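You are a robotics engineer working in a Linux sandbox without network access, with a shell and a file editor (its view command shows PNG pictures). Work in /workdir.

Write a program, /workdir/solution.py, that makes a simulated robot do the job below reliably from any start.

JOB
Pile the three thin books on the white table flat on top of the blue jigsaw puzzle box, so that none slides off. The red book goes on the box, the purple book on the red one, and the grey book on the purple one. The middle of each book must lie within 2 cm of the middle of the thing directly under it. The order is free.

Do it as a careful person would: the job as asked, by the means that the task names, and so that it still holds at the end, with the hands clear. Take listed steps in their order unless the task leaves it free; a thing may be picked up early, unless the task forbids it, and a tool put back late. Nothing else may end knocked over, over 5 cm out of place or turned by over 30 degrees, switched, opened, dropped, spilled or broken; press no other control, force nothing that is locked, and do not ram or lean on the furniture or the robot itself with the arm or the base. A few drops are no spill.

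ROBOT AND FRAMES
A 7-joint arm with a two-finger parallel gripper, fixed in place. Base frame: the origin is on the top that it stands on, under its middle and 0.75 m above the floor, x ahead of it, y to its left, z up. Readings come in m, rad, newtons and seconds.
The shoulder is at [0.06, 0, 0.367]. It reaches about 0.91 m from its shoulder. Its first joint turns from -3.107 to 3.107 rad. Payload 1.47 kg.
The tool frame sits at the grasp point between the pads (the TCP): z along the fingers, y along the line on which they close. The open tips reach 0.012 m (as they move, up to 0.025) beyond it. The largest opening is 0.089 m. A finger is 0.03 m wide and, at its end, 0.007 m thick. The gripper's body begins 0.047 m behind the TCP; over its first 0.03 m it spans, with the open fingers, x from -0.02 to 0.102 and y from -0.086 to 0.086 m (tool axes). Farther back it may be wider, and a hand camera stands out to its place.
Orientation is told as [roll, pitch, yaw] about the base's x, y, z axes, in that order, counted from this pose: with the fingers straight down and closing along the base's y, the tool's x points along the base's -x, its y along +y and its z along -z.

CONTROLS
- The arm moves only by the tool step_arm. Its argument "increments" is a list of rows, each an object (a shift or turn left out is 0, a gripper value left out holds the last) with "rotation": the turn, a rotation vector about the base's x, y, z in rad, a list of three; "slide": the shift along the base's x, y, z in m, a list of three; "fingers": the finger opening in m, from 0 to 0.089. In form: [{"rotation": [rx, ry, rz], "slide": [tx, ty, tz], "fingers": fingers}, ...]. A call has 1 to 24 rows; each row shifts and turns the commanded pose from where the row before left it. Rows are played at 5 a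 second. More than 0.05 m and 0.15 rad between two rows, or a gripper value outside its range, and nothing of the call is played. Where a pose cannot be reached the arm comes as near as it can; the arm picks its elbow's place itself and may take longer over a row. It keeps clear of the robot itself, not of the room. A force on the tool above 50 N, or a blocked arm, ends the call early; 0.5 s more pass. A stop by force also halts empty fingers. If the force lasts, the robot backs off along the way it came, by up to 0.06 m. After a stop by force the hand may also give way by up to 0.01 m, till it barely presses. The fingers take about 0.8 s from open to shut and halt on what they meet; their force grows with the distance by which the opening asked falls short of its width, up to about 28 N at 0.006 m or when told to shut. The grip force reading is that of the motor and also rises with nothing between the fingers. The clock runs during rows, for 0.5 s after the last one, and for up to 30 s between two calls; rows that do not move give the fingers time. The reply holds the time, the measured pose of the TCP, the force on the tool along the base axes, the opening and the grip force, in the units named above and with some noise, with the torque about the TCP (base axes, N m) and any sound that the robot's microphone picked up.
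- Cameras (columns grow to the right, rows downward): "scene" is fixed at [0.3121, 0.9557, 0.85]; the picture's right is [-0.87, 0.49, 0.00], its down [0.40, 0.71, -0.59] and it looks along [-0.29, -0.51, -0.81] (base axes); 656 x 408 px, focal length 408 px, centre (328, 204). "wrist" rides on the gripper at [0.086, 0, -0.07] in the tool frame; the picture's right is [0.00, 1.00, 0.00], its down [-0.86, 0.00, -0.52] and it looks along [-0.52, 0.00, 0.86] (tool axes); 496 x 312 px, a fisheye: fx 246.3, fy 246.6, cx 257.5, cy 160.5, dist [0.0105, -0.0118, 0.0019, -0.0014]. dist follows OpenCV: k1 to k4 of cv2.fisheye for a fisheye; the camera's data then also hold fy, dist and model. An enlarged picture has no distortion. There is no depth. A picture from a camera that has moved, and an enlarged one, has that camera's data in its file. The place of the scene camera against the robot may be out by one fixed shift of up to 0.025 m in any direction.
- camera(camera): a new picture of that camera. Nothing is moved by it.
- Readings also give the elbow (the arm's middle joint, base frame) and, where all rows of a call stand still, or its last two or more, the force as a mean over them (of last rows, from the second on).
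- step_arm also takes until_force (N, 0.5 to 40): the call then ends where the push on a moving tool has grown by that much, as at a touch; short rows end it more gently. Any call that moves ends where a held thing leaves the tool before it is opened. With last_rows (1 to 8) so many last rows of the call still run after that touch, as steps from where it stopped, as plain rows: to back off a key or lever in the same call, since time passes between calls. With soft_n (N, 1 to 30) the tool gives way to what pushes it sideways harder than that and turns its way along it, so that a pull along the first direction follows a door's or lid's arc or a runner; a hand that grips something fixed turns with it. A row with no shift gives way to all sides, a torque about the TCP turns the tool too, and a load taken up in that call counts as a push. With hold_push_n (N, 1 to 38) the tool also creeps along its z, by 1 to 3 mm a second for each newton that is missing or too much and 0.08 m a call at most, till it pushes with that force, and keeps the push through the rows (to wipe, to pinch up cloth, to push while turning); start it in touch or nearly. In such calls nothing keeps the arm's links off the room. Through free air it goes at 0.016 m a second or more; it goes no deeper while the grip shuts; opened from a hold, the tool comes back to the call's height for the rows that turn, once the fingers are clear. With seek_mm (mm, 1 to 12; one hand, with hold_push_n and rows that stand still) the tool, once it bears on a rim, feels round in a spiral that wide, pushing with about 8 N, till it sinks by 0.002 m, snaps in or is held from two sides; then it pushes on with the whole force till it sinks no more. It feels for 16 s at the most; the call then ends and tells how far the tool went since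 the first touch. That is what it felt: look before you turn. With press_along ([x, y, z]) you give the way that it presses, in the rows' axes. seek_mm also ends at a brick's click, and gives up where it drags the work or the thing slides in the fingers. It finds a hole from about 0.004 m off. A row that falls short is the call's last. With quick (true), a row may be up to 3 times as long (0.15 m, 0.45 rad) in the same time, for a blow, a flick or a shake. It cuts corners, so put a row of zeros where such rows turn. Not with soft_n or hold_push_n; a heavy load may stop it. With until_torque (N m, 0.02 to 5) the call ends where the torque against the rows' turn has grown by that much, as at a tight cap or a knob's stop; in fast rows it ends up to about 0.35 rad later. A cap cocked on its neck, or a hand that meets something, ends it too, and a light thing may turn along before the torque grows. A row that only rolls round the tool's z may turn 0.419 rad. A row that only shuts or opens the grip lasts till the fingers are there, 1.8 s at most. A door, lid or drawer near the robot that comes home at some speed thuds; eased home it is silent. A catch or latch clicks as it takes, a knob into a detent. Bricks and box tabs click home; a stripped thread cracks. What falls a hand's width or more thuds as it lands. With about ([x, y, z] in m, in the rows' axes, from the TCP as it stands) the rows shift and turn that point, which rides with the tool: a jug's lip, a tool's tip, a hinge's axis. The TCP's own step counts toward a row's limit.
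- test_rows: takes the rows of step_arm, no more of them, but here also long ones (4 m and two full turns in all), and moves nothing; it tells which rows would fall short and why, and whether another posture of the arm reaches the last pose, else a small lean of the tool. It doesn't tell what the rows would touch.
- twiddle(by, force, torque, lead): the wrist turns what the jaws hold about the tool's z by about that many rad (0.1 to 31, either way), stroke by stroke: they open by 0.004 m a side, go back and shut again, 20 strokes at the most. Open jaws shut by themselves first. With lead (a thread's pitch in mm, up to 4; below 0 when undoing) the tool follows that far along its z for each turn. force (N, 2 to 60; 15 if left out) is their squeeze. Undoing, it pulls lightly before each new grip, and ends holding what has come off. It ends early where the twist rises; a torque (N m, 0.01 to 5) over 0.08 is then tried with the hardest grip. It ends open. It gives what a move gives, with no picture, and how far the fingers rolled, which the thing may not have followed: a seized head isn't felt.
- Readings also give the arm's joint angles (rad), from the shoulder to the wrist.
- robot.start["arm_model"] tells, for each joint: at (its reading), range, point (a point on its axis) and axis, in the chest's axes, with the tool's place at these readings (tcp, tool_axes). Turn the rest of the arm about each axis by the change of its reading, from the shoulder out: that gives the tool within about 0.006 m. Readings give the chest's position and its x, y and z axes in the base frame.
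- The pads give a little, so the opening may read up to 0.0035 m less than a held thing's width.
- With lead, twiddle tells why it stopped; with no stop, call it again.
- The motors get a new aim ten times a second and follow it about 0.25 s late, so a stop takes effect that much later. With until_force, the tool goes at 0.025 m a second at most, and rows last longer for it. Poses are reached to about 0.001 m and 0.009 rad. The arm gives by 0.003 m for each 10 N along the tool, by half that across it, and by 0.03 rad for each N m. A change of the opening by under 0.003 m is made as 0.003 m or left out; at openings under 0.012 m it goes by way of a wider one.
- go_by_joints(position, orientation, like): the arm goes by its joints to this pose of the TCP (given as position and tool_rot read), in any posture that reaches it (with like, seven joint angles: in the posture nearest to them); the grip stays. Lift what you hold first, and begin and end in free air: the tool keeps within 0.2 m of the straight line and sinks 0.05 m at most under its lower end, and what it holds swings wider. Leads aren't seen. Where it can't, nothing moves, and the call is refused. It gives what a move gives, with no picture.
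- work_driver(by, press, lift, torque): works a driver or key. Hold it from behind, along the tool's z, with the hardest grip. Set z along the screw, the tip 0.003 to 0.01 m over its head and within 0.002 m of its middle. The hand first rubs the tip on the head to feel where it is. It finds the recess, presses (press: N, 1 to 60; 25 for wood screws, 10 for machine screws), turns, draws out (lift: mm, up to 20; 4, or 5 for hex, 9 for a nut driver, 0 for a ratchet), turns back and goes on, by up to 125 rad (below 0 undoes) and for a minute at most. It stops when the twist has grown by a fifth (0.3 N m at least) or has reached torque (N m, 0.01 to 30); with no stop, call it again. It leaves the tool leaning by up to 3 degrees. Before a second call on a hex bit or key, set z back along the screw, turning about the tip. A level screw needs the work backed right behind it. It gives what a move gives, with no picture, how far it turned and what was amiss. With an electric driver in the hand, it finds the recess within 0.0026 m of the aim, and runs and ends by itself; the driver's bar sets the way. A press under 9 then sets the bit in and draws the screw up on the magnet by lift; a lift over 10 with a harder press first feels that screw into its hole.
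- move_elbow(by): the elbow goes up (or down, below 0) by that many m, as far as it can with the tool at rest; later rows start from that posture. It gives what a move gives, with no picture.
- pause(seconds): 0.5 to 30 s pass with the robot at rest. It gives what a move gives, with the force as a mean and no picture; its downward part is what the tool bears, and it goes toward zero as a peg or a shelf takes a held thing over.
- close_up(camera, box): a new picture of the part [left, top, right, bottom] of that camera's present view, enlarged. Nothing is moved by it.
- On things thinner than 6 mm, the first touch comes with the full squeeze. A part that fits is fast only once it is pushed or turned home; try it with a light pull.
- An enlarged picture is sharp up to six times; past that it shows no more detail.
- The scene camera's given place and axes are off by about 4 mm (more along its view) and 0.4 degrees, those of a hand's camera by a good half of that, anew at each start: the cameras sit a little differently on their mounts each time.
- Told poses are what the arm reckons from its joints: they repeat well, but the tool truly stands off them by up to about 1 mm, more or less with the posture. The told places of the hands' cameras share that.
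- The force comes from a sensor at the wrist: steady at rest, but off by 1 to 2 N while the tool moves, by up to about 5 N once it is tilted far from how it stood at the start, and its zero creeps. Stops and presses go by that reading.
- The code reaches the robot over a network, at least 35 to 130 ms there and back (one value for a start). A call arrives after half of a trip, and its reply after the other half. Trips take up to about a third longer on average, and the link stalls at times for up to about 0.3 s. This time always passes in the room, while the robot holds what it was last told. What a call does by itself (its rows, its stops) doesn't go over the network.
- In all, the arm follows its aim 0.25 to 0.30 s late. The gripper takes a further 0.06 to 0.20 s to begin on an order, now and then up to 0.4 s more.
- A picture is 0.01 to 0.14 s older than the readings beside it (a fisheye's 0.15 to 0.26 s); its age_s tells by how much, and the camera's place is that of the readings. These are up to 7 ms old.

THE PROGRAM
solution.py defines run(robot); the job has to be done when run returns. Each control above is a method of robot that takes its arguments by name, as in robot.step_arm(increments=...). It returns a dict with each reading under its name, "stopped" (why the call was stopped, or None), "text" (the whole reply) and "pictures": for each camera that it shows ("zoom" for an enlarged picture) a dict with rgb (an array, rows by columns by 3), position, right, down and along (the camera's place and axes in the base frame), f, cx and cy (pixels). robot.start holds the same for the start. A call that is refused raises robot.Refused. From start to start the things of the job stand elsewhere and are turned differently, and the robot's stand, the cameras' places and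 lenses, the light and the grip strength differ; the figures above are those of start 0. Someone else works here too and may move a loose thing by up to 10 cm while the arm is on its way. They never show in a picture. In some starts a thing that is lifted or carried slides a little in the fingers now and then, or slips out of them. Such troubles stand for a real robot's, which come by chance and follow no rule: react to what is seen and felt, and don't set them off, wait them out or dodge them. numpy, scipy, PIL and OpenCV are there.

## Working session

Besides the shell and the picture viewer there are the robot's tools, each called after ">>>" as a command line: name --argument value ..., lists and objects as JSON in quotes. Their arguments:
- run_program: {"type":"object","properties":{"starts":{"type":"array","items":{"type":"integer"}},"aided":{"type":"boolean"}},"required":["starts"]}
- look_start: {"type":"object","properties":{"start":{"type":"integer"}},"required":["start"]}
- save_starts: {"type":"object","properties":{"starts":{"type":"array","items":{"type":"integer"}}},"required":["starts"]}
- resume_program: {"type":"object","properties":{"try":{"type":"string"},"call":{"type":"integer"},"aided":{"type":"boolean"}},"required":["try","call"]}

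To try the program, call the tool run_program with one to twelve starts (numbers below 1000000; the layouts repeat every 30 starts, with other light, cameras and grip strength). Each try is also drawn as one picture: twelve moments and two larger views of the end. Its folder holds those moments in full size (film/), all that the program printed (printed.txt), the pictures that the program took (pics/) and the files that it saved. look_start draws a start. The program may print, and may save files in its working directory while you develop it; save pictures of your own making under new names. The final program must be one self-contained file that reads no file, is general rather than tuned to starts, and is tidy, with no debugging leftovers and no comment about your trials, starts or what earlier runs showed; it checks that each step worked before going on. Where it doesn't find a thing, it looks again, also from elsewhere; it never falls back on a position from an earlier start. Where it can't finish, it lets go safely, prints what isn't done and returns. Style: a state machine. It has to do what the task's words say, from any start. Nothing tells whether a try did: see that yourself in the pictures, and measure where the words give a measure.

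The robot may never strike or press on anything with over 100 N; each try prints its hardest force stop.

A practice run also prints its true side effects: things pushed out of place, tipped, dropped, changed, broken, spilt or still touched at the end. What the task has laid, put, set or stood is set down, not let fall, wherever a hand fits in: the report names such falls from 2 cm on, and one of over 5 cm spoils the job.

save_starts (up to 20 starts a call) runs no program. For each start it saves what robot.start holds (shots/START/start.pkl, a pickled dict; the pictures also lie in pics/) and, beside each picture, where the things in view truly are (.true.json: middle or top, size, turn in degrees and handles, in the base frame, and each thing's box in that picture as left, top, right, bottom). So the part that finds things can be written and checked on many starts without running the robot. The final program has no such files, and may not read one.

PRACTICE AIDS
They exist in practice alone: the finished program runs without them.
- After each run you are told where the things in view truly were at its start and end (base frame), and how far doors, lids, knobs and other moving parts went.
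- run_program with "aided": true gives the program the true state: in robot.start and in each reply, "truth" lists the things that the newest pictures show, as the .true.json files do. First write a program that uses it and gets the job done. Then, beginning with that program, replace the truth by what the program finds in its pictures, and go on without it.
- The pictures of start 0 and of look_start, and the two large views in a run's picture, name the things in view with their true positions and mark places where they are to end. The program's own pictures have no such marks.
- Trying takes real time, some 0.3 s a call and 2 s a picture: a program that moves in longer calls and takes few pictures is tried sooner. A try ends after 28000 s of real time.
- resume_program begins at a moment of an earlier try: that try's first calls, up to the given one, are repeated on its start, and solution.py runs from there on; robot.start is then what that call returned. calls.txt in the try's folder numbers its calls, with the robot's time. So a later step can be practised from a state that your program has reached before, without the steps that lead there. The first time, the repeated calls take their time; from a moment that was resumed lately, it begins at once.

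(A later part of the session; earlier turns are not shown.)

```bash
cd /workdir; cat src/40_plan.py; cat dev/data.py dev/p1.py dev/explib.py
```

```text
# ---------------------------------------------------------------- planning

OVERHANG = 0.042  # how far a book is slid out over the table's edge
LEAST_GRIP = 0.026  # the least depth of the pads on a book
FINGER_ROOM = 0.008  # between the lower finger and the edge that the book juts out over
LAY_TILT = np.radians(5)
PRESS_OPENING, GRASP_OPENING, RELEASE_OPENING = 0.07, 0.055, 0.058


def posture_costs(pose, blocks):
    """The postures at a pose that keep the links clear, and how awkward each is."""
    q = postures(*pose)
    if not len(q):
        return q, np.zeros(0)
    room = gap(*link_balls(q), blocks)
    to_limit = np.minimum(q - JOINT_LIMITS[:, 0], JOINT_LIMITS[:, 1] - q)
    costs = 0.4 * q[:, 2] ** 2 + (ramp(to_limit, 0.4, 0) ** 2).sum(1) + 2 * ramp(room, 0.06, 0.015) ** 2
    return q[room > 0.015], costs[room > 0.015]


def track(poses, blocks, start=None):
    """A smooth run of postures through closely spaced poses, or None."""
    q, costs = posture_costs(poses[0], blocks) if start is None else (np.array([start]), np.zeros(1))
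    layers, links = [q], []
    for pose in poses[1:]:
        q, own = posture_costs(pose, blocks)
        if not len(q) or not len(layers[-1]):
            return None
        steps = np.abs(q[:, None] - layers[-1])
        totals = costs + 8 * (steps ** 2).sum(-1) + np.where(steps.max(-1) > 0.45, np.inf, 0)
        layers.append(q)
        links.append(totals.argmin(1))
        costs = totals.min(1) + own
    if not np.isfinite(costs).any():
        return None
    chosen = [costs.argmin()]
    for link in reversed(links):
        chosen.append(link[chosen[-1]])
    return [layer[i] for layer, i in zip(layers, reversed(chosen))]


def between(*poses, step=0.035, turn=0.12):
    """Evenly spaced poses along straight legs."""
    out = [poses[0]]
    for (p0, r0), (p1, r1) in zip(poses, poses[1:]):
        spin = turn_between(r0, r1)
        count = int(np.ceil(max(np.linalg.norm(p1 - p0) / step, np.linalg.norm(spin) / turn, 1e-6)))
        out += [(p0 + (p1 - p0) * k / count, turned(spin * k / count) @ r0) for k in range(1, count + 1)]
    return out


def stacked(poses):
    return np.array([pose[0] for pose in poses]), np.array([pose[1] for pose in poses])


def plan_travel(start, goal, opening, blocks):
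    """Postures between which the empty hand goes freely, by its joints, from one posture to another."""
    def free(a, b):
        q = np.linspace(a, b, 12 + int(25 * np.abs(b - a).max()))
        room = np.minimum(gap(*link_balls(q), blocks), hand_gap(forward(q)["tool"], opening, blocks))
        from_ends = np.minimum(*(np.abs(q - end).max(1) for end in (a, b)))
        return (room > np.minimum(0.03, min(room[0], room[-1]) - 0.004 + 0.03 * from_ends)).all()

    def raised(q):
        found = [q]
        for rise, inward in ((0.07, 0), (0.15, 0), (0.1, 0.08), (0.2, 0.1), (0.15, -0.08)):
            position, axes = forward(q)["tool"]
            options = posture_costs((position + UP * rise - direction(q[0]) * inward, axes), blocks)[0]
            if len(options):
                found.append(options[np.abs(options - q).sum(1).argmin()])
        return found

    ups, downs = [q for q in raised(start) if free(start, q)], [q for q in raised(goal) if free(q, goal)]
    middles = [[]] + [[np.array([q1, 0.1, 0, 1.9, 0, 0.7, 0])] for q1 in np.linspace(start[0], goal[0], 3)]
    routes = [[start, up] + middle + [down, goal] for up in ups for down in downs for middle in middles]
    for route in sorted(routes, key=lambda r: np.linalg.norm(np.diff(r, axis=0), axis=1).sum()):
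        if all(free(a, b) for a, b in zip(route[1:-2], route[2:-1])):
            return [b for a, b in zip(route, route[1:]) if np.abs(b - a).max() > 1e-6]
    return None


def plan_looks(target, height, blocks, swing=0.0):
    """Postures, best first, from which the hand camera looks down on a point."""
    found = []
    for lean, off in itertools.product(np.radians([21, 10, 32, 0, 43, 55]), np.radians(range(-90, 91, 30))):
        heading = bearing(target - SHOULDER) + off
        axes = hanging_hand(heading, lean)
        eye = target + height * (UP - np.tan(lean - np.radians(21)) * direction(heading))
        pose = eye - axes @ HAND_CAMERA, axes
        if hand_gap(pose, OPEN, blocks) > 0.03:
            q, costs = posture_costs(pose, blocks)
            if len(q):
                cost = costs.min() + 4 * abs(lean - np.radians(21)) + 0.4 * abs(off - swing)
                found.append((cost, q[costs.argmin()]))
    return [q for _, q in sorted(found, key=lambda option: option[0])]


def nearest_yaw(book, yaw):
    return book.yaw + wrap(yaw - book.yaw, np.pi)


def slide_is_free(room, book, target):
    """Whether a book can slide straight to a target without meeting a thing or leaving the table."""
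    steps = np.linspace(-1, 1, 13)
    rim = np.r_[book.grid(steps, [-1, 1], [0]), book.grid([-1, 1], steps, [0])]
    rim = np.c_[book.local(rim), np.zeros(len(rim))]
    centres, axes = stacked(between((book.centre, book.axes), (target.centre, target.axes), step=0.015))
    blocks = [b for b in room.obstacles(book) if b.top > book.centre[2]]
    room_left = gap(*placed_balls(centres, axes, rim), blocks)
    return (room_left > min(0.006, room_left[0] - 0.002)).all() and room_left[-1] > 0.006


def plan_slide(room, book, target, inward):
    """Fingertips on a book that slide it to a target: (posture above it, poses of the tool) or None.

    The tips bear a little toward `inward`, where the book is best supported.
    """
    radial = bearing((book.centre + target.centre) / 2 - SHOULDER)
    toward = -np.sign(book.local(SHOULDER)[0]) * book.axes[:, 0]
    options = itertools.product(np.radians([10, 0, 22, 35, 48]), np.radians(range(-90, 91, 30)), (0, 0.025, 0.045))
    blocks = room.obstacles(book)
    for lean, off, back in sorted(options, key=lambda o: 2 * abs(o[0] - 0.17) + 0.5 * abs(o[1]) + 20 * o[2]):
        axes = hanging_hand(radial + off - (nearest_yaw(book, target.yaw) - book.yaw) / 2, lean)
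        spot = book.centre + UP * book.half[2] + 0.015 * inward - back * toward
        tips = axes @ np.array([-0.015 if lean else 0.0, 0, fingertip(PRESS_OPENING)])
        held = in_tool(book, (spot - tips, axes))
        steps = between((book.centre, book.axes), (target.centre, target.axes), step=0.008, turn=0.05)
        poses = [tool_at(held, book.posed(*step)) for step in steps]
        way = [shifted(poses[0], 0.045 * UP)] + poses[::3] + [poses[-1], shifted(poses[-1], 0.045 * UP)]
        if hand_gap(stacked(way), PRESS_OPENING, blocks).min() > 0.012:
            run = track(way, blocks)
            if run is not None and min(q[3] for q in run) > 0.9 and max(q[3] for q in run) < 2.75:
                return run[0], poses
    return None


def grasp_pose(room, book, slant, offset):
    """The pose of a level hand that has a book's outer long side between its pads, and how deep they reach."""
    inward = book.axes[:, 1] * -np.sign(book.axes[:, 1] @ room.out)
    lengthwise = book.axes[:, 0] * np.sign(book.axes[:, 0] @ room.along)
    fingers = inward * np.cos(slant) + lengthwise * np.sin(slant)
    axes = level_hand(bearing(fingers), np.sign(np.cross(UP, fingers) @ lengthwise) * (1 if slant >= 0 else -1))
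    position = book.centre - offset * lengthwise
    corners = position + fingertip(0.023) * fingers + np.outer([-0.016, 0.016], axes[:, 0])
    back = (room.depth(corners).max() + FINGER_ROOM) / -(inward @ room.out)
    return (position - back * inward, axes), (corners @ inward).max() - back - book.centre @ inward + book.half[1]


def grasp_way(room, book, slant, offset):
    """The poses (above, before, at) of a grasp that the hand has room for, or None."""
    pose, depth = grasp_pose(room, book, slant, offset)
    before = shifted(pose, -pose[1][:, 2] * (depth + 0.018) / np.cos(slant))
    way = [shifted(before, 0.11 * UP), before, pose]
    poses = stacked(between(*way, step=0.015))
    if depth < LEAST_GRIP or hand_gap(poses, GRASP_OPENING, room.obstacles(book)).min() < 0.006:
        return None
    if hand_gap(poses, GRASP_OPENING, [book]).min() < 0.004:
        return None
    return way if track(between(*way), room.obstacles(book)) else None


class Laying:
    """One way to lay a held book on a support: the tool's pose as the book touches, and the way out afterwards.

    The book's far side goes down first. `quarter` and `skew` turn it against the support, `sideways` shifts it
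    along the support's edge, and the hand leaves along its fingers (`back_out`) or square to that edge.
    """

    def __init__(self, held, support, quarter, skew, sideways, back_out):
        self.choice = quarter, skew, sideways, back_out
        heading = support.yaw + quarter * np.pi / 2 + skew
        inward, lengthwise = direction(heading), direction(heading + np.pi / 2)
        far_side = np.sign(held.centre @ held.axes[:, 1])
        book = held.lying(support.centre + sideways * lengthwise, heading - far_side * np.pi / 2, support.top)
        pads = placed_balls(*tool_at(held, book), hand_balls(0.023)[:12])[0]
        depth = book.inset(pads).max()
        backs = np.arange(0, 0.25, 0.001)
        outside = support.inset(pads - backs[:, None, None] * inward).max(1) < -FINGER_ROOM - 0.003
        book.centre -= backs[outside.argmax()] * inward
        hinge, tilt = book.centre + inward * book.half[1] - UP * book.half[2], turned(LAY_TILT * lengthwise)
        self.book, self.inward, self.margin = book, inward, support.inset(book.centre)
        self.pose = tool_at(held, book.posed(hinge + tilt @ (book.centre - hinge), tilt @ book.axes))
        fingers = direction(bearing(self.pose[1][:, 2]))
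        self.hover = shifted(self.pose, 0.025 * UP)
        self.away = shifted(self.pose, -(depth + 0.017) * (fingers / (fingers @ inward) if back_out else inward))
        self.clear = shifted(self.away, 0.09 * UP)

    @staticmethod
    def cost(choice):
        """Square and lengthwise on the support is best."""
        quarter, skew, sideways, back_out = choice
        return 1.2 * (quarter % 2 == 0) + 4 * abs(skew) + 12 * abs(sideways) + 0.05 * back_out

    def fits(self, blocks):
        way = self.hover, self.pose, self.away, self.clear
        return (self.margin > 0.014 and len(postures(*self.pose)) > 0
                and hand_gap(stacked(between(*way, step=0.015)), RELEASE_OPENING, blocks).min() > 0.006
                and track(between(*way), blocks) is not None)


LAY_CHOICES = sorted(itertools.product(range(4), np.radians([0, -12, 12, -25, 25]), (0, -0.035, 0.035),
                                       (False, True)), key=Laying.cost)


def plan_carry(room, held, pose, laying, start=None):
    """Postures that carry a held book, level and low over the table, from a pose to above its support."""
    blocks = room.obstacles(held)
    steps = np.linspace(-1, 1, 7)
    points = held.grid(steps, steps, [-1, 1])
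    points = np.c_[points, np.zeros(len(points))]
    for extra in (0.0, 0.03, 0.075):
        height = max(laying.hover[0][2] + extra, pose[0][2])
        ends = [shifted(end, UP * (height - end[0][2])) for end in (pose, laying.hover)]
        straight = between(*ends)
        outward = direction(bearing(ends[0][0] + ends[1][0] - 2 * SHOULDER))
        for bow in (0.0, -0.06, 0.06):
            bends = np.sin(np.linspace(0, np.pi, len(straight)))
            across = [shifted(step, bow * bend * outward) for step, bend in zip(straight, bends)]
            if (hand_gap(stacked(across), 0.023, blocks).min() < 0.018
                    or gap(*placed_balls(*stacked(across), points), blocks).min() < 0.014):
                continue
            poses = between(pose, ends[0])[:-1] + across + between(ends[1], laying.hover)[1:]
            rest = between(laying.hover, laying.pose, laying.away)[1:]
            run = track(poses + rest, blocks, start)
            if run is not None:
                return run[:len(poses)]
    return None


def plan_laying(room, held, pose, support, start=None):
    """The best way to lay a held book down that can be reached from a pose: (laying, postures) or None."""
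    layings = (Laying(held, support, *choice) for choice in LAY_CHOICES)
    for laying in itertools.islice((laying for laying in layings if laying.fits(room.obstacles(held))), 16):
        run = plan_carry(room, held, pose, laying, start)
        if run is not None:
            return laying, run
    return None


def juts_out(room, book):
    """Whether a book lies along the table's edge and far enough over it to be gripped."""
    over = book.half[1] - room.depth(book.centre)
    return abs(wrap(book.yaw - bearing(room.along), np.pi)) < 0.2 and LEAST_GRIP + FINGER_ROOM < over < 0.06


def plan_pick(room, book, support, straight=True):
    """Where on the table's edge to take a book, and how, so that it can be laid down: (book there, way) or None."""
    yaw, here = nearest_yaw(book, bearing(room.along)), book.centre @ room.along
    places = [(-1.0, book)] if juts_out(room, book) else []
    for place in here + np.arange(-0.7, 0.5, 0.02):
        target = book.lying(room.point(place, book.half[1] - OVERHANG), yaw, 0.0)
        if 0.15 < place < 0.65 and slide_is_free(room, book if straight else target, target):
            places.append((1.5 * abs(place - here), target))
    grips = list(itertools.product(np.radians([0, 15, -15, 28, 38, 48]), (0.0, 0.035)))
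    picks = sorted(((cost + 0.8 * abs(grip[0]) + 10 * grip[1], i, grip)
                    for i, (cost, _) in enumerate(places) for grip in grips), key=lambda pick: pick[0])
    laid, best = {}, (np.inf, None)
    for cost, i, grip in picks:
        if cost >= best[0]:
            break
        target = places[i][1]
        way = grasp_way(room, target, *grip) if cost + laid.get(grip, 0) < best[0] else None
        if way is not None:
            held = in_tool(target, way[-1])
            found = plan_laying(room, held, way[-1], support)
            laid[grip] = np.inf if found is None else Laying.cost(found[0].choice)
            if cost + laid[grip] < best[0]:
                best = (cost + laid[grip], (target, way))
    return best[1]


def plan_detour(room, book, target):
    """A place on the table that a book can slide to, and from there to a target."""
    spots = [book.lying(room.point(place, depth), yaw, 0.0)
             for place in np.arange(0.2, 0.8, 0.04) for depth in np.arange(0.1, FREE_DEPTH - 0.08, 0.04)
             for yaw in (book.yaw, target.yaw)]
    spots.sort(key=lambda spot: flat_distance(book.centre, spot.centre) + flat_distance(spot.centre, target.centre))
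    return next((spot for spot in spots if flat_distance(spot.centre, SHOULDER) < 0.75
                 and slide_is_free(room, book, spot) and slide_is_free(room, spot, target)), None)

import json,pickle,glob
for f in sorted(glob.glob('src/[1-4]*.py')): exec(compile(open(f).read(),f,'exec'))
np.set_printoptions(precision=3,suppress=True,linewidth=200)
NAMES={'box of jigsaw puzzle':BOX,'book mountain roads':BOOKS[0],'book garden stories':BOOKS[1],'book desert cooking':BOOKS[2]}
def load(s):
    d=pickle.load(open(f'shots/{s}/start.pkl','rb'));T={}
    for t in json.load(open(f'shots/{s}/pics/000_scene.true.json'))['things']:
        if t['name'] in NAMES:
            m=NAMES[t['name']];T[m.name]=m.lying(t['centre'],np.radians(t['yaw']+(0 if m is BOX else 90)),0)
    return d,T
def overlay(rgb,v,things,col=(0,255,0),k=1,im=None):
    if im is None: im=cv2.resize(np.ascontiguousarray(rgb[:,:,::-1]),None,fx=k,fy=k,interpolation=cv2.INTER_CUBIC)
    g=np.linspace(-1,1,15)
    for t in things:
        for P in (t.grid(g,[1],[1]),t.grid(g,[-1],[1]),t.grid([1],g,[1]),t.grid([-1],g,[1])):
            px,ok=v.project(P)
            if ok.sum()>1: cv2.polylines(im,[np.rint(((px[ok]+.5)*k-.5)*16).astype(np.int32)],False,col,1,cv2.LINE_AA,4)
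    return im
def sheet(ims,cols,name='dev/a.png'):
    h=max(i.shape[0] for i in ims);w=max(i.shape[1] for i in ims)
    ims=[cv2.copyMakeBorder(i,0,h-i.shape[0],0,w-i.shape[1],0) for i in ims]
    while len(ims)%cols: ims.append(ims[0]*0)
    cv2.imwrite(name,np.vstack([np.hstack(ims[i:i+cols]) for i in range(0,len(ims),cols)]))
def true_room(T):
    room=Room();room.things=dict(T);r=T['red book'];n=r.axes[:,1]*np.sign(r.axes[:,1]@(r.centre-T['jigsaw box'].centre))
    room.set_edge(n,r.centre@n+0.05);return room
exec(open('dev/data.py').read())
import time,sys
rng=np.random.default_rng(int(sys.argv[3]) if len(sys.argv)>3 else 0)
for s in range(int(sys.argv[1]),int(sys.argv[2])):
    d,T=load(s);room=true_room(T)
    if len(sys.argv)>3:
        while True:
            m=list(T.values())[rng.choice([0,1,1,1,2,3])];m=T['jigsaw box'] if rng.random()<.5 else m
            t=m.posed(m.centre+direction(rng.uniform(0,7))*rng.uniform(.05,.1),m.axes)
            if slide_is_free(room,t,t) and room.depth(t.centre)>0.045: room.things[t.name]=t;break
    support=room.things[BOX.name];row='%d %s'%(s,m.name[:3] if len(sys.argv)>3 else '')
    for m in BOOKS:
        t0=time.time();book=room.things[m.name]
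        if not plan_looks(book.centre,0.27,room.obstacles()): row+=' NOLOOK'
        r=plan_pick(room,book,support)
        if r is None: row+=' | NOPICK';break
        target,way=r;held=in_tool(target,way[-1]);lay,run=plan_laying(room,held,way[-1],support)
        sl=plan_slide(room,book,target,-room.out)
        room.things[m.name]=lay.book;goal=lay.book.lying(support.centre,lay.book.yaw,support.top)
        sl2=plan_slide(room,lay.book,goal,lay.inward)
        if not plan_looks(lay.book.centre,0.27,room.obstacles()): row+=' NOLOOK2'
        row+=' | ds%5.2f phi%3.0f q%d sk%3.0f sw%3.0f m%2.0f n%2d %s%s %.1fs'%((target.centre-book.centre)@room.along,np.degrees(np.arcsin(way[-1][1][:,2]@room.along)),lay.choice[0],np.degrees(lay.choice[1]),lay.choice[2]*1000,lay.margin*1000,len(run),'' if sl else 'NOSLIDE','' if sl2 else 'NOSLIDE2',time.time()-t0)
        room.things[m.name]=support=goal
    print(row,flush=True)

import pickle, cv2
np.set_printoptions(precision=4, suppress=True, linewidth=200)
class H:
    T={}
    def __init__(s, robot):
        s.r = robot; s.last = robot.start; s.cp=s.p; s.cR=s.R
    def upd(s, rep, tag=''):
        s.last = rep
        print(tag, 't=%.1f'%rep['clock'], 'p', rep['position'], 'rot', rep['tool_rot'], 'F', rep['ft_force'], 'M', rep['moment'], 'w', rep['gripper_width'], rep['grasp_force'], 'q', np.round(rep['joint angles'],2).tolist(), 'STOP' if rep['stopped'] else '', rep['stopped'] or '', list(rep.get('pictures',{})))
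        return rep
    @property
    def p(s): return np.array(s.last['position'])
    @property
    def R(s): return from_rpy(s.last['tool_rot'])
    @property
    def q(s): return np.array(s.last['joint angles'])
    def move(s, p=None, R=None, w=None, step=0.03, turn=0.1, tag='move', **kw):
        dp = np.zeros(3) if p is None else np.array(p) - s.cp
        dr = np.zeros(3) if R is None else Rotation.from_matrix(R @ s.cR.T).as_rotvec()
        n = int(max(1, np.ceil(np.linalg.norm(dp) / step), np.ceil(np.linalg.norm(dr) / turn)))
        row = dict(slide=(dp / n).tolist(), rotation=(dr / n).tolist())
        if w is not None: row['fingers'] = w
        while n > 0:
            rep = s.upd(s.r.step_arm(increments=[row] * min(n, 24), **kw), tag); n -= 24
            if rep['stopped']: break
        if rep['stopped'] or 'hold_push_n' in kw: s.cp=s.p; s.cR=s.R
        else:
            s.cp=s.cp+dp; s.cR=s.cR if R is None else R
        return rep
    def go(s, p, R, like=None):
        if like is None:
            Q = postures(np.array(p), R); f = forward(Q)
            c = -f['wrist'][0][:,2]*10 - f['elbow'][0][:,2]*3 + 0.2*np.abs(Q - s.q).sum(1) + 3*np.clip(np.abs(Q[:,[0,2,4,6]]).max(1)-2.6,0,9)
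            like = Q[np.argmin(c)]
        print('like', np.round(like,2)); s.cp=np.array(p); s.cR=R
        return s.upd(s.r.go_by_joints(position=list(map(float,p)), orientation=to_rpy(R).tolist(), like=list(map(float,like))), 'go')
    def truth(s):
        rep = s.r.camera(camera='scene')
        for t in rep['truth'] if isinstance(rep['truth'], list) else rep['truth']['things']:
            if t['name'][:2]=='bo': s.T[t['name'][5:8]]=t
        print('   ', [(k, t['centre'], t['tilt'], t['foot_top_z']) for k,t in s.T.items()])
        return rep
    def zoom(s, pt, half=70):
        c = s.r.start['pictures']['scene']; d = np.array(pt) - c['position']
        u = c['cx'] + c['f'] * d @ c['right'] / (d @ c['along']); v = c['cy'] + c['f'] * d @ c['down'] / (d @ c['along'])
        u=np.clip(u,half*1.6,656-half*1.6); v=np.clip(v,half,408-half)
        return s.r.close_up(camera='scene', box=[int(u-half*1.6), int(v-half), int(u+half*1.6), int(v+half)])
```

View /workdir/start0/pics/000_scene.png

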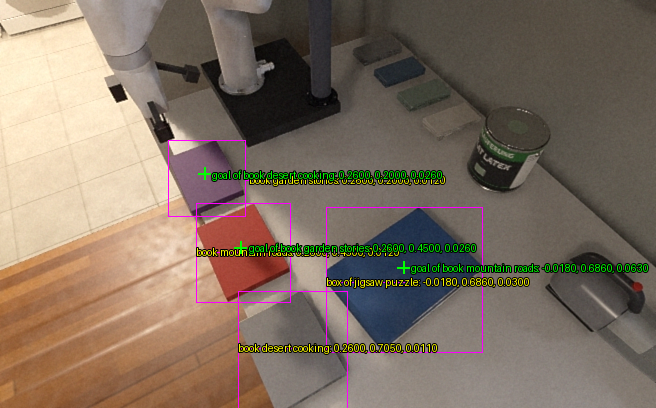

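View /workdir/runs/005_start23/film.png

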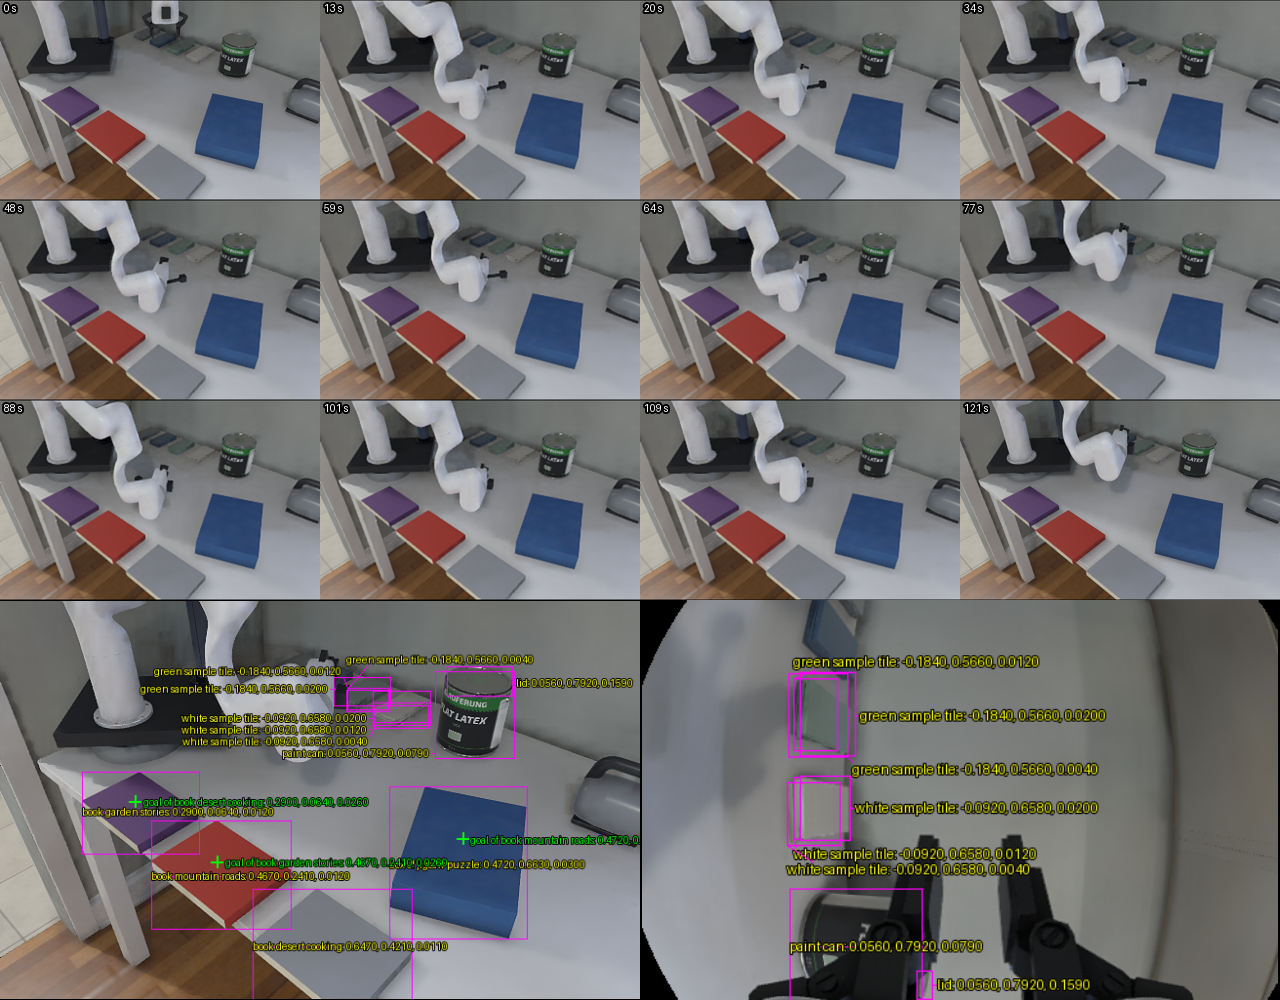

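```bash
cd /workdir; cat dev/o1.txt dev/o2.txt; cat dev/kin.py | head -60; cat dev/t1.py dev/t2.py; cat runs/005_start23/printed.txt | cut -c1-250 | head -50
```

```text
0  | ds-0.04 phi 28 q0 sk-12 sw 35 m24 n14  3.9s | ds 0.00 phi 15 q3 sk-12 sw 35 m17 n21  2.7s | ds-0.08 phi 48 q3 sk  0 sw  0 m32 n15  0.8s
1  | ds-0.02 phi 38 q2 sk  0 sw-35 m33 n11  0.7s | NOPICK
2  | ds 0.00 phi 28 q2 sk  0 sw  0 m32 n13  0.8s | ds 0.00 phi-15 q2 sk  0 sw-35 m26 n15  1.8s | ds-0.18 phi 28 q0 sk  0 sw  0 m31 n15  1.3s
3  | ds-0.02 phi 28 q1 sk 12 sw-35 m32 n14  0.8s | ds 0.00 phi 15 q3 sk  0 sw  0 m26 n17  0.3s | ds-0.26 phi 28 q3 sk  0 sw  0 m31 n16  0.6s
4  | ds-0.04 phi 28 q0 sk  0 sw  0 m32 n17  5.5s | ds-0.24 phi 28 q3 sk 25 sw-35 m22 n17  12.0s | ds-0.04 phi  0 q3 sk  0 sw 35 m30 n23  0.8s
5  | ds-0.04 phi 28 q3 sk-12 sw 35 m24 n13  0.6s | ds 0.00 phi 28 q3 sk  0 sw  0 m26 n21  0.3s | ds-0.22 phi 38 q3 sk  0 sw  0 m32 n16  0.5s
6  | ds 0.00 phi 38 q3 sk  0 sw  0 m33 n15  0.4s | ds 0.00 phi 28 q3 sk  0 sw  0 m26 n22  1.0s | ds-0.18 phi 38 q3 sk  0 sw  0 m32 n17  0.5s
7  | ds-0.04 phi 15 q3 sk  0 sw  0 m32 n11  0.2s | ds 0.00 phi -0 q3 sk  0 sw  0 m25 n14  0.2s | ds-0.40 phi -0 q3 sk  0 sw  0 m30 n14  0.5s
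8  | ds-0.02 phi 28 q2 sk  0 sw  0 m32 n14  0.6s | ds 0.00 phi 15 q3 sk-25 sw 35 m21 n19  2.4s | ds-0.40 phi 15 q3 sk  0 sw-35 m31 n19  1.5s
9  | ds-0.02 phi 28 q1 sk  0 sw  0 m32 n17  0.3s | ds-0.02 phi -0 q3 sk  0 sw  0 m25 n22  0.2s | ds-0.26 phi 28 q3 sk  0 sw  0 m31 n20  0.6s
10  | ds 0.00 phi 28 q3 sk  0 sw  0 m32 n15  0.3s | ds 0.00 phi -0 q3 sk  0 sw  0 m25 n21  0.2s | ds-0.12 phi 38 q3 sk  0 sw  0 m32 n17  0.4s
11  | ds 0.00 phi 15 q3 sk  0 sw  0 m32 n17  0.2s | ds-0.24 phi 15 q3 sk  0 sw  0 m26 n18  0.3s | ds 0.00 phi  0 q3 sk  0 sw  0 m30 n21  0.2s
12  | ds 0.00 phi 28 q0 sk  0 sw  0 m32 n13  0.7s | ds 0.02 phi 48 q0 sk-12 sw  0 m21 n20  1.7s | ds-0.08 phi 38 q3 sk  0 sw 35 m32 n18  2.6s
13  | ds 0.00 phi 28 q0 sk  0 sw  0 m32 n16  0.7s | ds 0.00 phi -0 q2 sk 12 sw  0 m22 n19  1.8s | ds-0.54 phi-15 q3 sk  0 sw 35 m31 n23  1.8s
14  | ds-0.02 phi 28 q0 sk  0 sw  0 m32 n11  0.6s | ds 0.00 phi 15 q3 sk-25 sw 35 m21 n14  1.7s | ds-0.40 phi 15 q3 sk  0 sw-35 m31 n14  1.6s
15  | ds-0.04 phi 15 q0 sk  0 sw  0 m32 n15  0.8s | NOPICK
16  | ds 0.00 phi 48 q1 sk  0 sw  0 m33 n14  0.4s | ds 0.00 phi 28 q3 sk  0 sw  0 m26 n21  0.4s | ds-0.12 phi 38 q3 sk  0 sw  0 m32 n16  0.3s
17  | ds 0.00 phi 48 q3 sk  0 sw  0 m33 n22  0.6s | ds-0.18 phi 38 q3 sk  0 sw  0 m27 n23  0.3s | ds 0.00 phi 28 q3 sk  0 sw  0 m31 n24  0.5s
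18  | ds-0.04 phi 28 q0 sk  0 sw  0 m32 n15  0.7s | ds-0.24 phi 28 q3 sk 25 sw-35 m22 n18  1.6s | ds-0.04 phi  0 q3 sk  0 sw 35 m30 n20  0.6s
19  | ds 0.00 phi 28 q1 sk  0 sw-35 m32 n15  0.5s | ds 0.00 phi -0 q3 sk  0 sw  0 m25 n21  0.3s | ds-0.48 phi -0 q3 sk  0 sw  0 m30 n22  0.6s
20  | ds-0.02 phi 28 q2 sk  0 sw  0 m32 n13  0.6s | ds-0.08 phi-15 q2 sk  0 sw-35 m26 n25  7.7s | ds-0.26 phi 28 q0 sk  0 sw  0 m31 n16  1.5s
21  | ds-0.04 phi 15 q1 sk  0 sw-35 m32 n13  0.5s | ds 0.00 phi -0 q3 sk  0 sw  0 m25 n15  0.2s | ds-0.40 phi -0 q3 sk  0 sw  0 m30 n15  0.6s
22  | ds-0.02 phi 28 q1 sk  0 sw-35 m32 n18  3.3s | ds-0.02 phi -0 q3 sk  0 sw  0 m25 n23  0.3s | ds-0.54 phi -0 q3 sk  0 sw  0 m30 n25  7.8s
23  | ds-0.04 phi 15 q3 sk  0 sw  0 m32 n17  0.3s | ds 0.00 phi -0 q3 sk  0 sw  0 m25 n23  0.3s | ds-0.40 phi -0 q3 sk  0 sw  0 m30 n22  0.6s
24  | ds-0.02 phi 28 q3 sk  0 sw  0 m32 n10  0.3s | ds-0.02 phi -0 q3 sk  0 sw  0 m25 n15  0.2s | ds-0.26 phi 28 q3 sk  0 sw  0 m31 n13  0.5s
25  | ds-0.02 phi 28 q1 sk  0 sw  0 m32 n13  0.3s | ds-0.02 phi -0 q3 sk  0 sw  0 m25 n17  0.2s | ds-0.26 phi 28 q3 sk  0 sw  0 m31 n16  0.5s
26  | ds 0.00 phi 38 q3 sk-12 sw  0 m26 n13  0.6s | ds 0.00 phi 38 q3 sk  0 sw  0 m27 n20  0.7s | ds-0.12 phi 38 q3 sk  0 sw  0 m32 n15  0.4s
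27  | ds-0.02 phi 28 q0 sk  0 sw  0 m32 n15  0.6s | NOPICK
28  | ds-0.02 phi 28 q3 sk  0 sw  0 m32 n19  0.3s | ds 0.00 phi 28 q3 sk  0 sw  0 m26 n25  0.5s | ds-0.26 phi 28 q3 sk  0 sw  0 m31 n21  0.5s
29  | ds-0.02 phi 28 q1 sk  0 sw  0 m32 n14  0.3s | ds-0.02 phi -0 q3 sk  0 sw  0 m25 n18  0.2s | ds-0.26 phi 28 q3 sk  0 sw  0 m31 n17  0.5s
import numpy as np
from scipy.spatial.transform import Rotation

SHOULDER = np.array([0.06, 0.0, 0.367])
UPPER_ARM = np.array([0.0525, 0.0, 0.293])
FOREARM = np.array([-0.0775, 0.0, 0.3425])
WRIST_TO_TCP = np.array([-0.076, 0.0, 0.2468])
LIMITS = np.array([[-3.05, 3.05], [-2.02, 2.05], [-3.05, 3.05], [-0.05, 3.15],
                   [-3.05, 3.05], [-1.65, 3.10], [-3.05, 3.05]])
TOOL_DOWN = np.diag([-1.0, 1.0, -1.0])
UP = np.array([0.0, 0.0, 1.0])


def rot(axis, angle):
    angle = np.asarray(angle, float)
    i, j = (axis + 1) % 3, (axis + 2) % 3
    r = np.zeros(angle.shape + (3, 3))
    r[..., axis, axis] = 1
    r[..., i, i] = r[..., j, j] = np.cos(angle)
    r[..., j, i] = np.sin(angle)
    r[..., i, j] = -np.sin(angle)
    return r


def wrap(angle, period=2 * np.pi):
    return (angle + period / 2) % period - period / 2


def forward(q):
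    q = np.asarray(q, float)
    r3 = rot(2, q[..., 0]) @ rot(1, q[..., 1]) @ rot(2, q[..., 2])
    r4 = r3 @ rot(1, q[..., 3])
    r5 = r4 @ rot(2, q[..., 4])
    r6 = r5 @ rot(1, q[..., 5])
    elbow = SHOULDER + r3 @ UPPER_ARM
    wrist = elbow + r4 @ FOREARM
    tcp = wrist + r6 @ WRIST_TO_TCP
    return dict(upper=(elbow, r3), elbow=(elbow, r4), fore=(wrist, r5), wrist=(wrist, r6),
                tool=(tcp, r6 @ rot(2, q[..., 6] + np.pi)))


def postures(p, r, q7=None):
    q7 = np.linspace(-3.0, 3.0, 121) if q7 is None else np.asarray(q7)
    r6 = r @ rot(2, -q7 - np.pi)
    d = p - r6 @ WRIST_TO_TCP - SHOULDER
    a, b = np.linalg.norm(UPPER_ARM), np.linalg.norm(FOREARM)
    straight = np.arctan2(UPPER_ARM[0], UPPER_ARM[2]) - np.arctan2(FOREARM[0], FOREARM[2])
    out = []
    with np.errstate(invalid="ignore"):
        q4 = straight + np.arccos(((d * d).sum(1) - a * a - b * b) / (2 * a * b))
        d4 = rot(1, -q4) @ UPPER_ARM + FOREARM
        d6 = np.einsum("nji,nj->ni", r6, d)
        spread = np.arccos(d4[:, 2] / np.hypot(d6[:, 0], d6[:, 2]))
        for branch in (1, -1):
            q6 = wrap(branch * spread - np.arctan2(d6[:, 0], d6[:, 2]))
            d5 = np.einsum("nij,nj->ni", rot(1, q6), d6)
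            q5 = wrap(np.arctan2(0, d4[:, 0]) - np.arctan2(d5[:, 1], d5[:, 0]))
            r3 = r6 @ rot(1, -q6) @ rot(2, -q5) @ rot(1, -q4)
            for s in (1, -1):
                q1 = np.arctan2(s * r3[:, 1, 2], s * r3[:, 0, 2])
exec(open('dev/data.py').read())
import time,sys
for s in range(40):
    d,T=load(s);row=''
    for cam in sys.argv[1:]:
        v=View(d['pictures'][cam],d);found=[];t0=time.time()
        for m in (BOX,)+BOOKS:
            t,sc=search(m,v,found,SHOULDER,0.95)
            e=(t.centre-T[m.name].centre)[:2]*1000
            row+=' | %.2f %4.0f %4.0f %5.1f'%(sc,*e,np.degrees(wrap(t.yaw-T[m.name].yaw,np.pi)))
            if sc>.5: found.append(t)
    print(s,row,'%.1fs'%(time.time()-t0),flush=True)
exec(open('dev/data.py').read())
ims=[]
for s,cam in ((4,'wrist'),(35,'wrist'),(39,'wrist'),(8,'scene'),(25,'scene'),(11,'scene')):
    d,T=load(s);v=View(d['pictures'][cam],d);found=[]
    for m in (BOX,)+BOOKS:
        t,sc=search(m,v,found,SHOULDER,0.95)
        if sc>.4: found.append(t)
    ims.append(overlay(d['pictures'][cam]['rgb'],v,found,k=1.32 if cam=='wrist' else 1))
sheet(ims,3)
like [ 0.91  0.73 -0.09  1.88  1.19  1.85 -1.1 ]
go t=2.1 p [0.1498, 0.45, 0.2296] rot [-1.569, 0.003, -1.831] F [-0.3, 0.4, -0.2] M [-0.02, 0.06, 0.11] w 0.0888 0.1 q [0.89, 0.73, -0.06, 1.88, 1.18, 1.84, -1.1]   []
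move t=3.7 p [0.1504, 0.4506, 0.0951] rot [-1.639, -0.002, -1.833] F [0.0, 0.3, 0.0] M [-0.02, 0.02, 0.12] w 0.0232 0.1 q [0.86, 1.15, -0.03, 1.62, 1.17, 1.82, -1.23]   []
move t=7.3 p [0.1502, 0.45, 0.0659] rot [-1.639, -0.004, -1.833] F [-0.1, -0.6, 1.2] M [-0.1, 0.01, 0.08] w 0.0228 0.2 q [0.85, 1.23, -0.01, 1.55, 1.16, 1.8, -1.24] STOP stopped in row 10: the force on the tool changed by as much as was asked; the co
move t=8.1 p [0.1502, 0.45, 0.0658] rot [-1.637, -0.004, -1.834] F [0.0, -1.2, 3.6] M [-0.18, -0.09, 0.06] w 0.0228 0.1 q [0.85, 1.23, -0.01, 1.55, 1.16, 1.8, -1.24]   []
move t=9.1 p [0.1494, 0.4493, 0.0992] rot [-1.639, -0.002, -1.833] F [-0.1, 0.3, -0.1] M [-0.02, 0.04, 0.11] w 0.0232 0.1 q [0.84, 1.13, -0.01, 1.64, 1.15, 1.81, -1.23]   []
move t=9.8 p [0.15, 0.4494, 0.0948] rot [-1.572, 0.004, -1.834] F [-0.1, 0.4, 0.1] M [-0.03, 0.0, 0.12] w 0.0232 0.1 q [0.86, 1.09, -0.02, 1.67, 1.15, 1.75, -1.24]   []
move t=13.5 p [0.1501, 0.4495, 0.0631] rot [-1.569, 0.002, -1.834] F [0.3, -0.5, 1.3] M [-0.09, 0.0, 0.05] w 0.0228 0.1 q [0.87, 1.18, -0.03, 1.6, 1.16, 1.75, -1.26] STOP stopped in row 10: the force on the tool changed by as much as was asked; the c
move t=14.3 p [0.15, 0.4497, 0.063] rot [-1.569, 0.002, -1.832] F [0.1, -1.0, 3.1] M [-0.13, -0.07, 0.03] w 0.0228 0.0 q [0.86, 1.18, -0.01, 1.59, 1.14, 1.74, -1.25]   []
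move t=15.3 p [0.1496, 0.4499, 0.1] rot [-1.573, 0.002, -1.834] F [-0.1, -0.1, -0.2] M [-0.02, 0.06, 0.07] w 0.0232 0.1 q [0.85, 1.08, -0.0, 1.68, 1.14, 1.74, -1.23]   []
move t=16.1 p [0.1498, 0.4506, 0.0951] rot [-1.487, 0.002, -1.834] F [0.4, 0.0, 0.0] M [-0.03, 0.04, 0.06] w 0.0232 0.0 q [0.88, 1.03, -0.02, 1.72, 1.13, 1.67, -1.23]   []
move t=20.0 p [0.1499, 0.4503, 0.0588] rot [-1.484, 0.0, -1.834] F [0.3, -0.6, 2.2] M [-0.13, -0.07, 0.09] w 0.0228 0.1 q [0.87, 1.13, -0.01, 1.65, 1.13, 1.65, -1.25] STOP stopped in row 11: the force on the tool changed by as much as was asked; the 
move t=20.8 p [0.1499, 0.4503, 0.0589] rot [-1.484, 0.0, -1.834] F [0.1, -0.8, 2.6] M [-0.15, -0.1, 0.08] w 0.0228 0.0 q [0.87, 1.13, -0.01, 1.65, 1.13, 1.65, -1.25]   []
move t=21.8 p [0.1488, 0.4501, 0.1001] rot [-1.486, 0.0, -1.834] F [0.0, 0.1, -0.6] M [0.0, 0.1, 0.08] w 0.0232 0.0 q [0.86, 1.01, 0.0, 1.74, 1.12, 1.66, -1.22]   []
move t=22.6 p [0.1498, 0.45, 0.0954] rot [-1.403, 0.0, -1.826] F [0.1, 0.1, 0.0] M [-0.03, 0.04, 0.08] w 0.0232 0.2 q [0.89, 0.96, -0.02, 1.77, 1.11, 1.59, -1.21]   []
move t=26.7 p [0.1507, 0.4503, 0.0543] rot [-1.398, -0.002, -1.827] F [0.4, -0.6, 1.6] M [-0.1, -0.06, 0.04] w 0.0232 0.0 q [0.9, 1.08, -0.02, 1.69, 1.12, 1.58, -1.24] STOP stopped in row 13: the force on the tool changed by as much as was asked; the
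move t=27.5 p [0.1499, 0.4504, 0.0543] rot [-1.393, -0.002, -1.827] F [0.6, -0.7, 3.2] M [-0.14, -0.17, 0.08] w 0.0228 0.0 q [0.9, 1.08, -0.02, 1.69, 1.12, 1.57, -1.24]   []
move t=28.5 p [0.1485, 0.4497, 0.1002] rot [-1.398, -0.002, -1.827] F [0.2, 0.0, -0.3] M [-0.02, 0.07, 0.05] w 0.0232 0.1 q [0.89, 0.95, -0.01, 1.79, 1.11, 1.59, -1.21]   []
move t=29.5 p [0.1498, 0.4499, 0.0958] rot [-1.22, 0.004, -1.833] F [0.2, -0.1, -0.2] M [-0.02, 0.05, 0.03] w 0.0232 0.1 q [0.96, 0.83, -0.05, 1.88, 1.1, 1.43, -1.19]   []
move t=34.2 p [0.1497, 0.4505, 0.044] rot [-1.218, 0.003, -1.834] F [0.2, -0.3, 0.4] M [-0.06, 0.0, 0.05] w 0.0232 0.1 q [0.96, 0.97, -0.04, 1.8, 1.12, 1.4, -1.24] STOP stopped in row 15: the force on the tool changed by as much as was asked; the com
move t=35.0 p [0.1497, 0.4506, 0.0438] rot [-1.215, 0.003, -1.834] F [0.6, -0.7, 2.7] M [-0.13, -0.18, 0.04] w 0.0232 0.0 q [0.96, 0.97, -0.04, 1.8, 1.12, 1.4, -1.24]   []
move t=36.0 p [0.1486, 0.4497, 0.1001] rot [-1.22, 0.004, -1.834] F [-0.2, -0.3, -0.2] M [-0.01, 0.03, 0.02] w 0.0232 0.0 q [0.95, 0.82, -0.04, 1.9, 1.1, 1.43, -1.18]   []
move t=37.2 p [0.1495, 0.4493, 0.0949] rot [-0.967, 0.0, -1.834] F [0.1, 0.3, -0.4] M [-0.05, 0.06, 0.09] w 0.0232 0.0 q [1.07, 0.67, -0.08, 2.01, 1.06, 1.19, -1.12]   []
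move t=42.5 p [0.1494, 0.4494, 0.0309] rot [-0.969, 0.0, -1.833] F [0.2, 0.5, 0.5] M [-0.02, 0.07, 0.07] w 0.0232 0.0 q [1.06, 0.85, -0.06, 1.92, 1.11, 1.15, -1.2] STOP stopped in row 19: the force on the tool changed by as much as was asked; the com
move t=43.3 p [0.1495, 0.4494, 0.0308] rot [-0.967, 0.0, -1.834] F [1.1, -0.6, 2.6] M [-0.03, 0.06, 0.05] w 0.0228 0.1 q [1.06, 0.85, -0.06, 1.93, 1.11, 1.15, -1.2]   []
move t=44.5 p [0.1498, 0.45, 0.0996] rot [-0.967, 0.0, -1.834] F [-0.1, 0.3, -0.2] M [-0.04, 0.04, 0.06] w 0.0232 0.0 q [1.06, 0.66, -0.07, 2.02, 1.06, 1.19, -1.1]   []
move t=46.7 p [0.1496, 0.4503, 0.0946] rot [-1.569, 0.003, -1.838] F [-0.1, 0.6, -0.5] M [-0.01, 0.1, 0.15] w 0.0352 0.1 q [0.8, 1.09, 0.05, 1.68, 1.1, 1.7, -1.22]   []
move t=50.1 p [0.15, 0.4499, 0.0678] rot [-1.565, 0.002, -1.838] F [0.0, -0.3, 1.1] M [-0.07, -0.02, 0.08] w 0.0352 0.1 q [0.79, 1.17, 0.06, 1.62, 1.09, 1.68, -1.23] STOP stopped in row 9: the force on the tool changed by as much as was asked; the co
move t=50.9 p [0.1499, 0.45, 0.0676] rot [-1.562, 0.002, -1.838] F [0.6, -0.5, 3.2] M [-0.15, -0.18, 0.09] w 0.0348 0.0 q [0.8, 1.16, 0.06, 1.62, 1.09, 1.68, -1.23]   []
move t=51.9 p [0.1494, 0.4503, 0.1001] rot [-1.567, 0.003, -1.838] F [0.3, 0.4, -0.3] M [-0.01, 0.07, 0.14] w 0.0352 0.1 q [0.78, 1.07, 0.07, 1.69, 1.09, 1.69, -1.21]   []
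move t=52.9 p [0.1495, 0.4494, 0.0952] rot [-1.4, 0.0, -1.827] F [0.1, 0.4, -0.3] M [-0.03, 0.07, 0.11] w 0.0352 0.1 q [0.84, 0.96, 0.04, 1.78, 1.08, 1.56, -1.2]   []
move t=56.8 p [0.1493, 0.4504, 0.0588] rot [-1.398, 0.0, -1.827] F [0.3, 0.2, 0.5] M [-0.05, -0.01, 0.13] w 0.0352 0.0 q [0.86, 1.06, 0.02, 1.71, 1.09, 1.55, -1.23] STOP stopped in row 11: the force on the tool changed by as much as was asked; the co
move t=57.6 p [0.1493, 0.4505, 0.0586] rot [-1.396, 0.0, -1.827] F [0.1, -0.6, 2.9] M [-0.14, -0.11, 0.1] w 0.0348 0.1 q [0.86, 1.06, 0.02, 1.71, 1.09, 1.55, -1.23]   []
move t=58.6 p [0.1499, 0.4494, 0.0996] rot [-1.4, 0.0, -1.828] F [0.0, 0.4, -0.1] M [-0.03, 0.04, 0.12] w 0.0352 0.0 q [0.84, 0.95, 0.03, 1.78, 1.08, 1.56, -1.2]   []
move t=59.6 p [0.1505, 0.4497, 0.0959] rot [-1.567, 0.005, -1.834] F [-0.2, 0.2, -0.3] M [-0.02, 0.07, 0.1] w 0.05 0.0 q [0.78, 1.09, 0.08, 1.68, 1.09, 1.69, -1.21]   []
move t=62.7 p [0.1506, 0.4493, 0.0735] rot [-1.566, 0.003, -1.836] F [-0.1, -0.3, 0.8] M [-0.06, -0.01, 0.06] w 0.05 0.1 q [0.79, 1.15, 0.06, 1.63, 1.09, 1.69, -1.23] STOP stopped in row 8: the force on the tool changed by as much as was asked; the c
move t=63.5 p [0.1507, 0.4494, 0.0733] rot [-1.566, 0.002, -1.836] F [-0.4, -0.8, 3.2] M [-0.17, -0.13, 0.05] w 0.0496 0.0 q [0.79, 1.15, 0.06, 1.63, 1.09, 1.69, -1.23]   []
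move t=64.3 p [0.1492, 0.4504, 0.0997] rot [-1.571, -0.002, -1.837] F [0.2, 0.5, 0.1] M [-0.03, 0.02, 0.16] w 0.05 0.0 q [0.78, 1.08, 0.07, 1.69, 1.1, 1.7, -1.21]   []
move t=65.3 p [0.1504, 0.4502, 0.0944] rot [-1.403, -0.002, -1.831] F [0.1, 0.0, 0.1] M [-0.03, 0.02, 0.07] w 0.05 0.0 q [0.84, 0.97, 0.04, 1.77, 1.08, 1.56, -1.2]   []
move t=69.0 p [0.1504, 0.4501, 0.064] rot [-1.4, -0.002, -1.831] F [0.3, -0.3, 0.9] M [-0.06, -0.05, 0.05] w 0.05 0.1 q [0.84, 1.05, 0.04, 1.72, 1.07, 1.54, -1.22] STOP stopped in row 10: the force on the tool changed by as much as was asked; the com
move t=69.8 p [0.1503, 0.4502, 0.0639] rot [-1.4, -0.002, -1.831] F [-0.2, -1.1, 3.2] M [-0.14, -0.16, 0.02] w 0.05 0.1 q [0.84, 1.05, 0.04, 1.72, 1.07, 1.54, -1.22]   []
move t=70.8 p [0.1487, 0.4502, 0.0998] rot [-1.402, -0.004, -1.831] F [0.3, -0.2, 0.2] M [-0.03, 0.0, 0.04] w 0.05 0.0 q [0.83, 0.95, 0.05, 1.79, 1.07, 1.55, -1.19]   []
move t=72.4 p [0.1492, 0.4508, 0.2305] rot [-1.564, -0.005, -1.834] F [0.2, 0.2, -0.1] M [-0.02, 0.04, 0.1] w 0.05 0.1 q [0.75, 0.72, 0.1, 1.89, 1.12, 1.75, -1.06]   []
like [ 0.87  0.72 -0.04  1.88  1.17  1.83  2.05]
go t=76.6 p [0.15, 0.4496, 0.2304] rot [1.569, -0.002, 1.307] F [0.3, 0.3, -0.2] M [-0.01, 0.05, 0.12] w 0.05 0.0 q [0.85, 0.72, -0.02, 1.88, 1.16, 1.81, 2.05]   []
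move t=78.2 p [0.1507, 0.4498, 0.0947] rot [1.639, 0.0, 1.305] F [0.3, 0.2, 0.1] M [-0.03, -0.01, 0.1] w 0.0232 0.0 q [0.82, 1.14, 0.02, 1.62, 1.13, 1.78, 1.92]   []
move t=81.8 p [0.1504, 0.45, 0.0658] rot [1.637, 0.0, 1.307] F [0.0, -0.2, 1.6] M [-0.05, -0.01, 0.11] w 0.0228 0.1 q [0.83, 1.23, 0.01, 1.55, 1.14, 1.78, 1.9] STOP stopped in row 10: the force on the tool changed by as much as was asked; the command
move t=82.6 p [0.1504, 0.45, 0.0656] rot [1.635, 0.002, 1.305] F [0.2, -1.1, 3.7] M [-0.1, -0.08, 0.08] w 0.0224 0.1 q [0.83, 1.23, 0.01, 1.55, 1.14, 1.78, 1.9]   []
move t=83.6 p [0.149, 0.45, 0.1001] rot [1.639, 0.002, 1.306] F [0.1, 0.4, -0.2] M [-0.01, 0.06, 0.12] w 0.0232 0.1 q [0.82, 1.13, 0.02, 1.64, 1.14, 1.79, 1.92]   []
move t=84.3 p [0.1494, 0.4501, 0.0958] rot [1.573, -0.002, 1.307] F [0.3, 0.2, 0.3] M [-0.03, 0.0, 0.1] w 0.0232 0.1 q [0.84, 1.09, 0.0, 1.67, 1.14, 1.74, 1.91]   []
```

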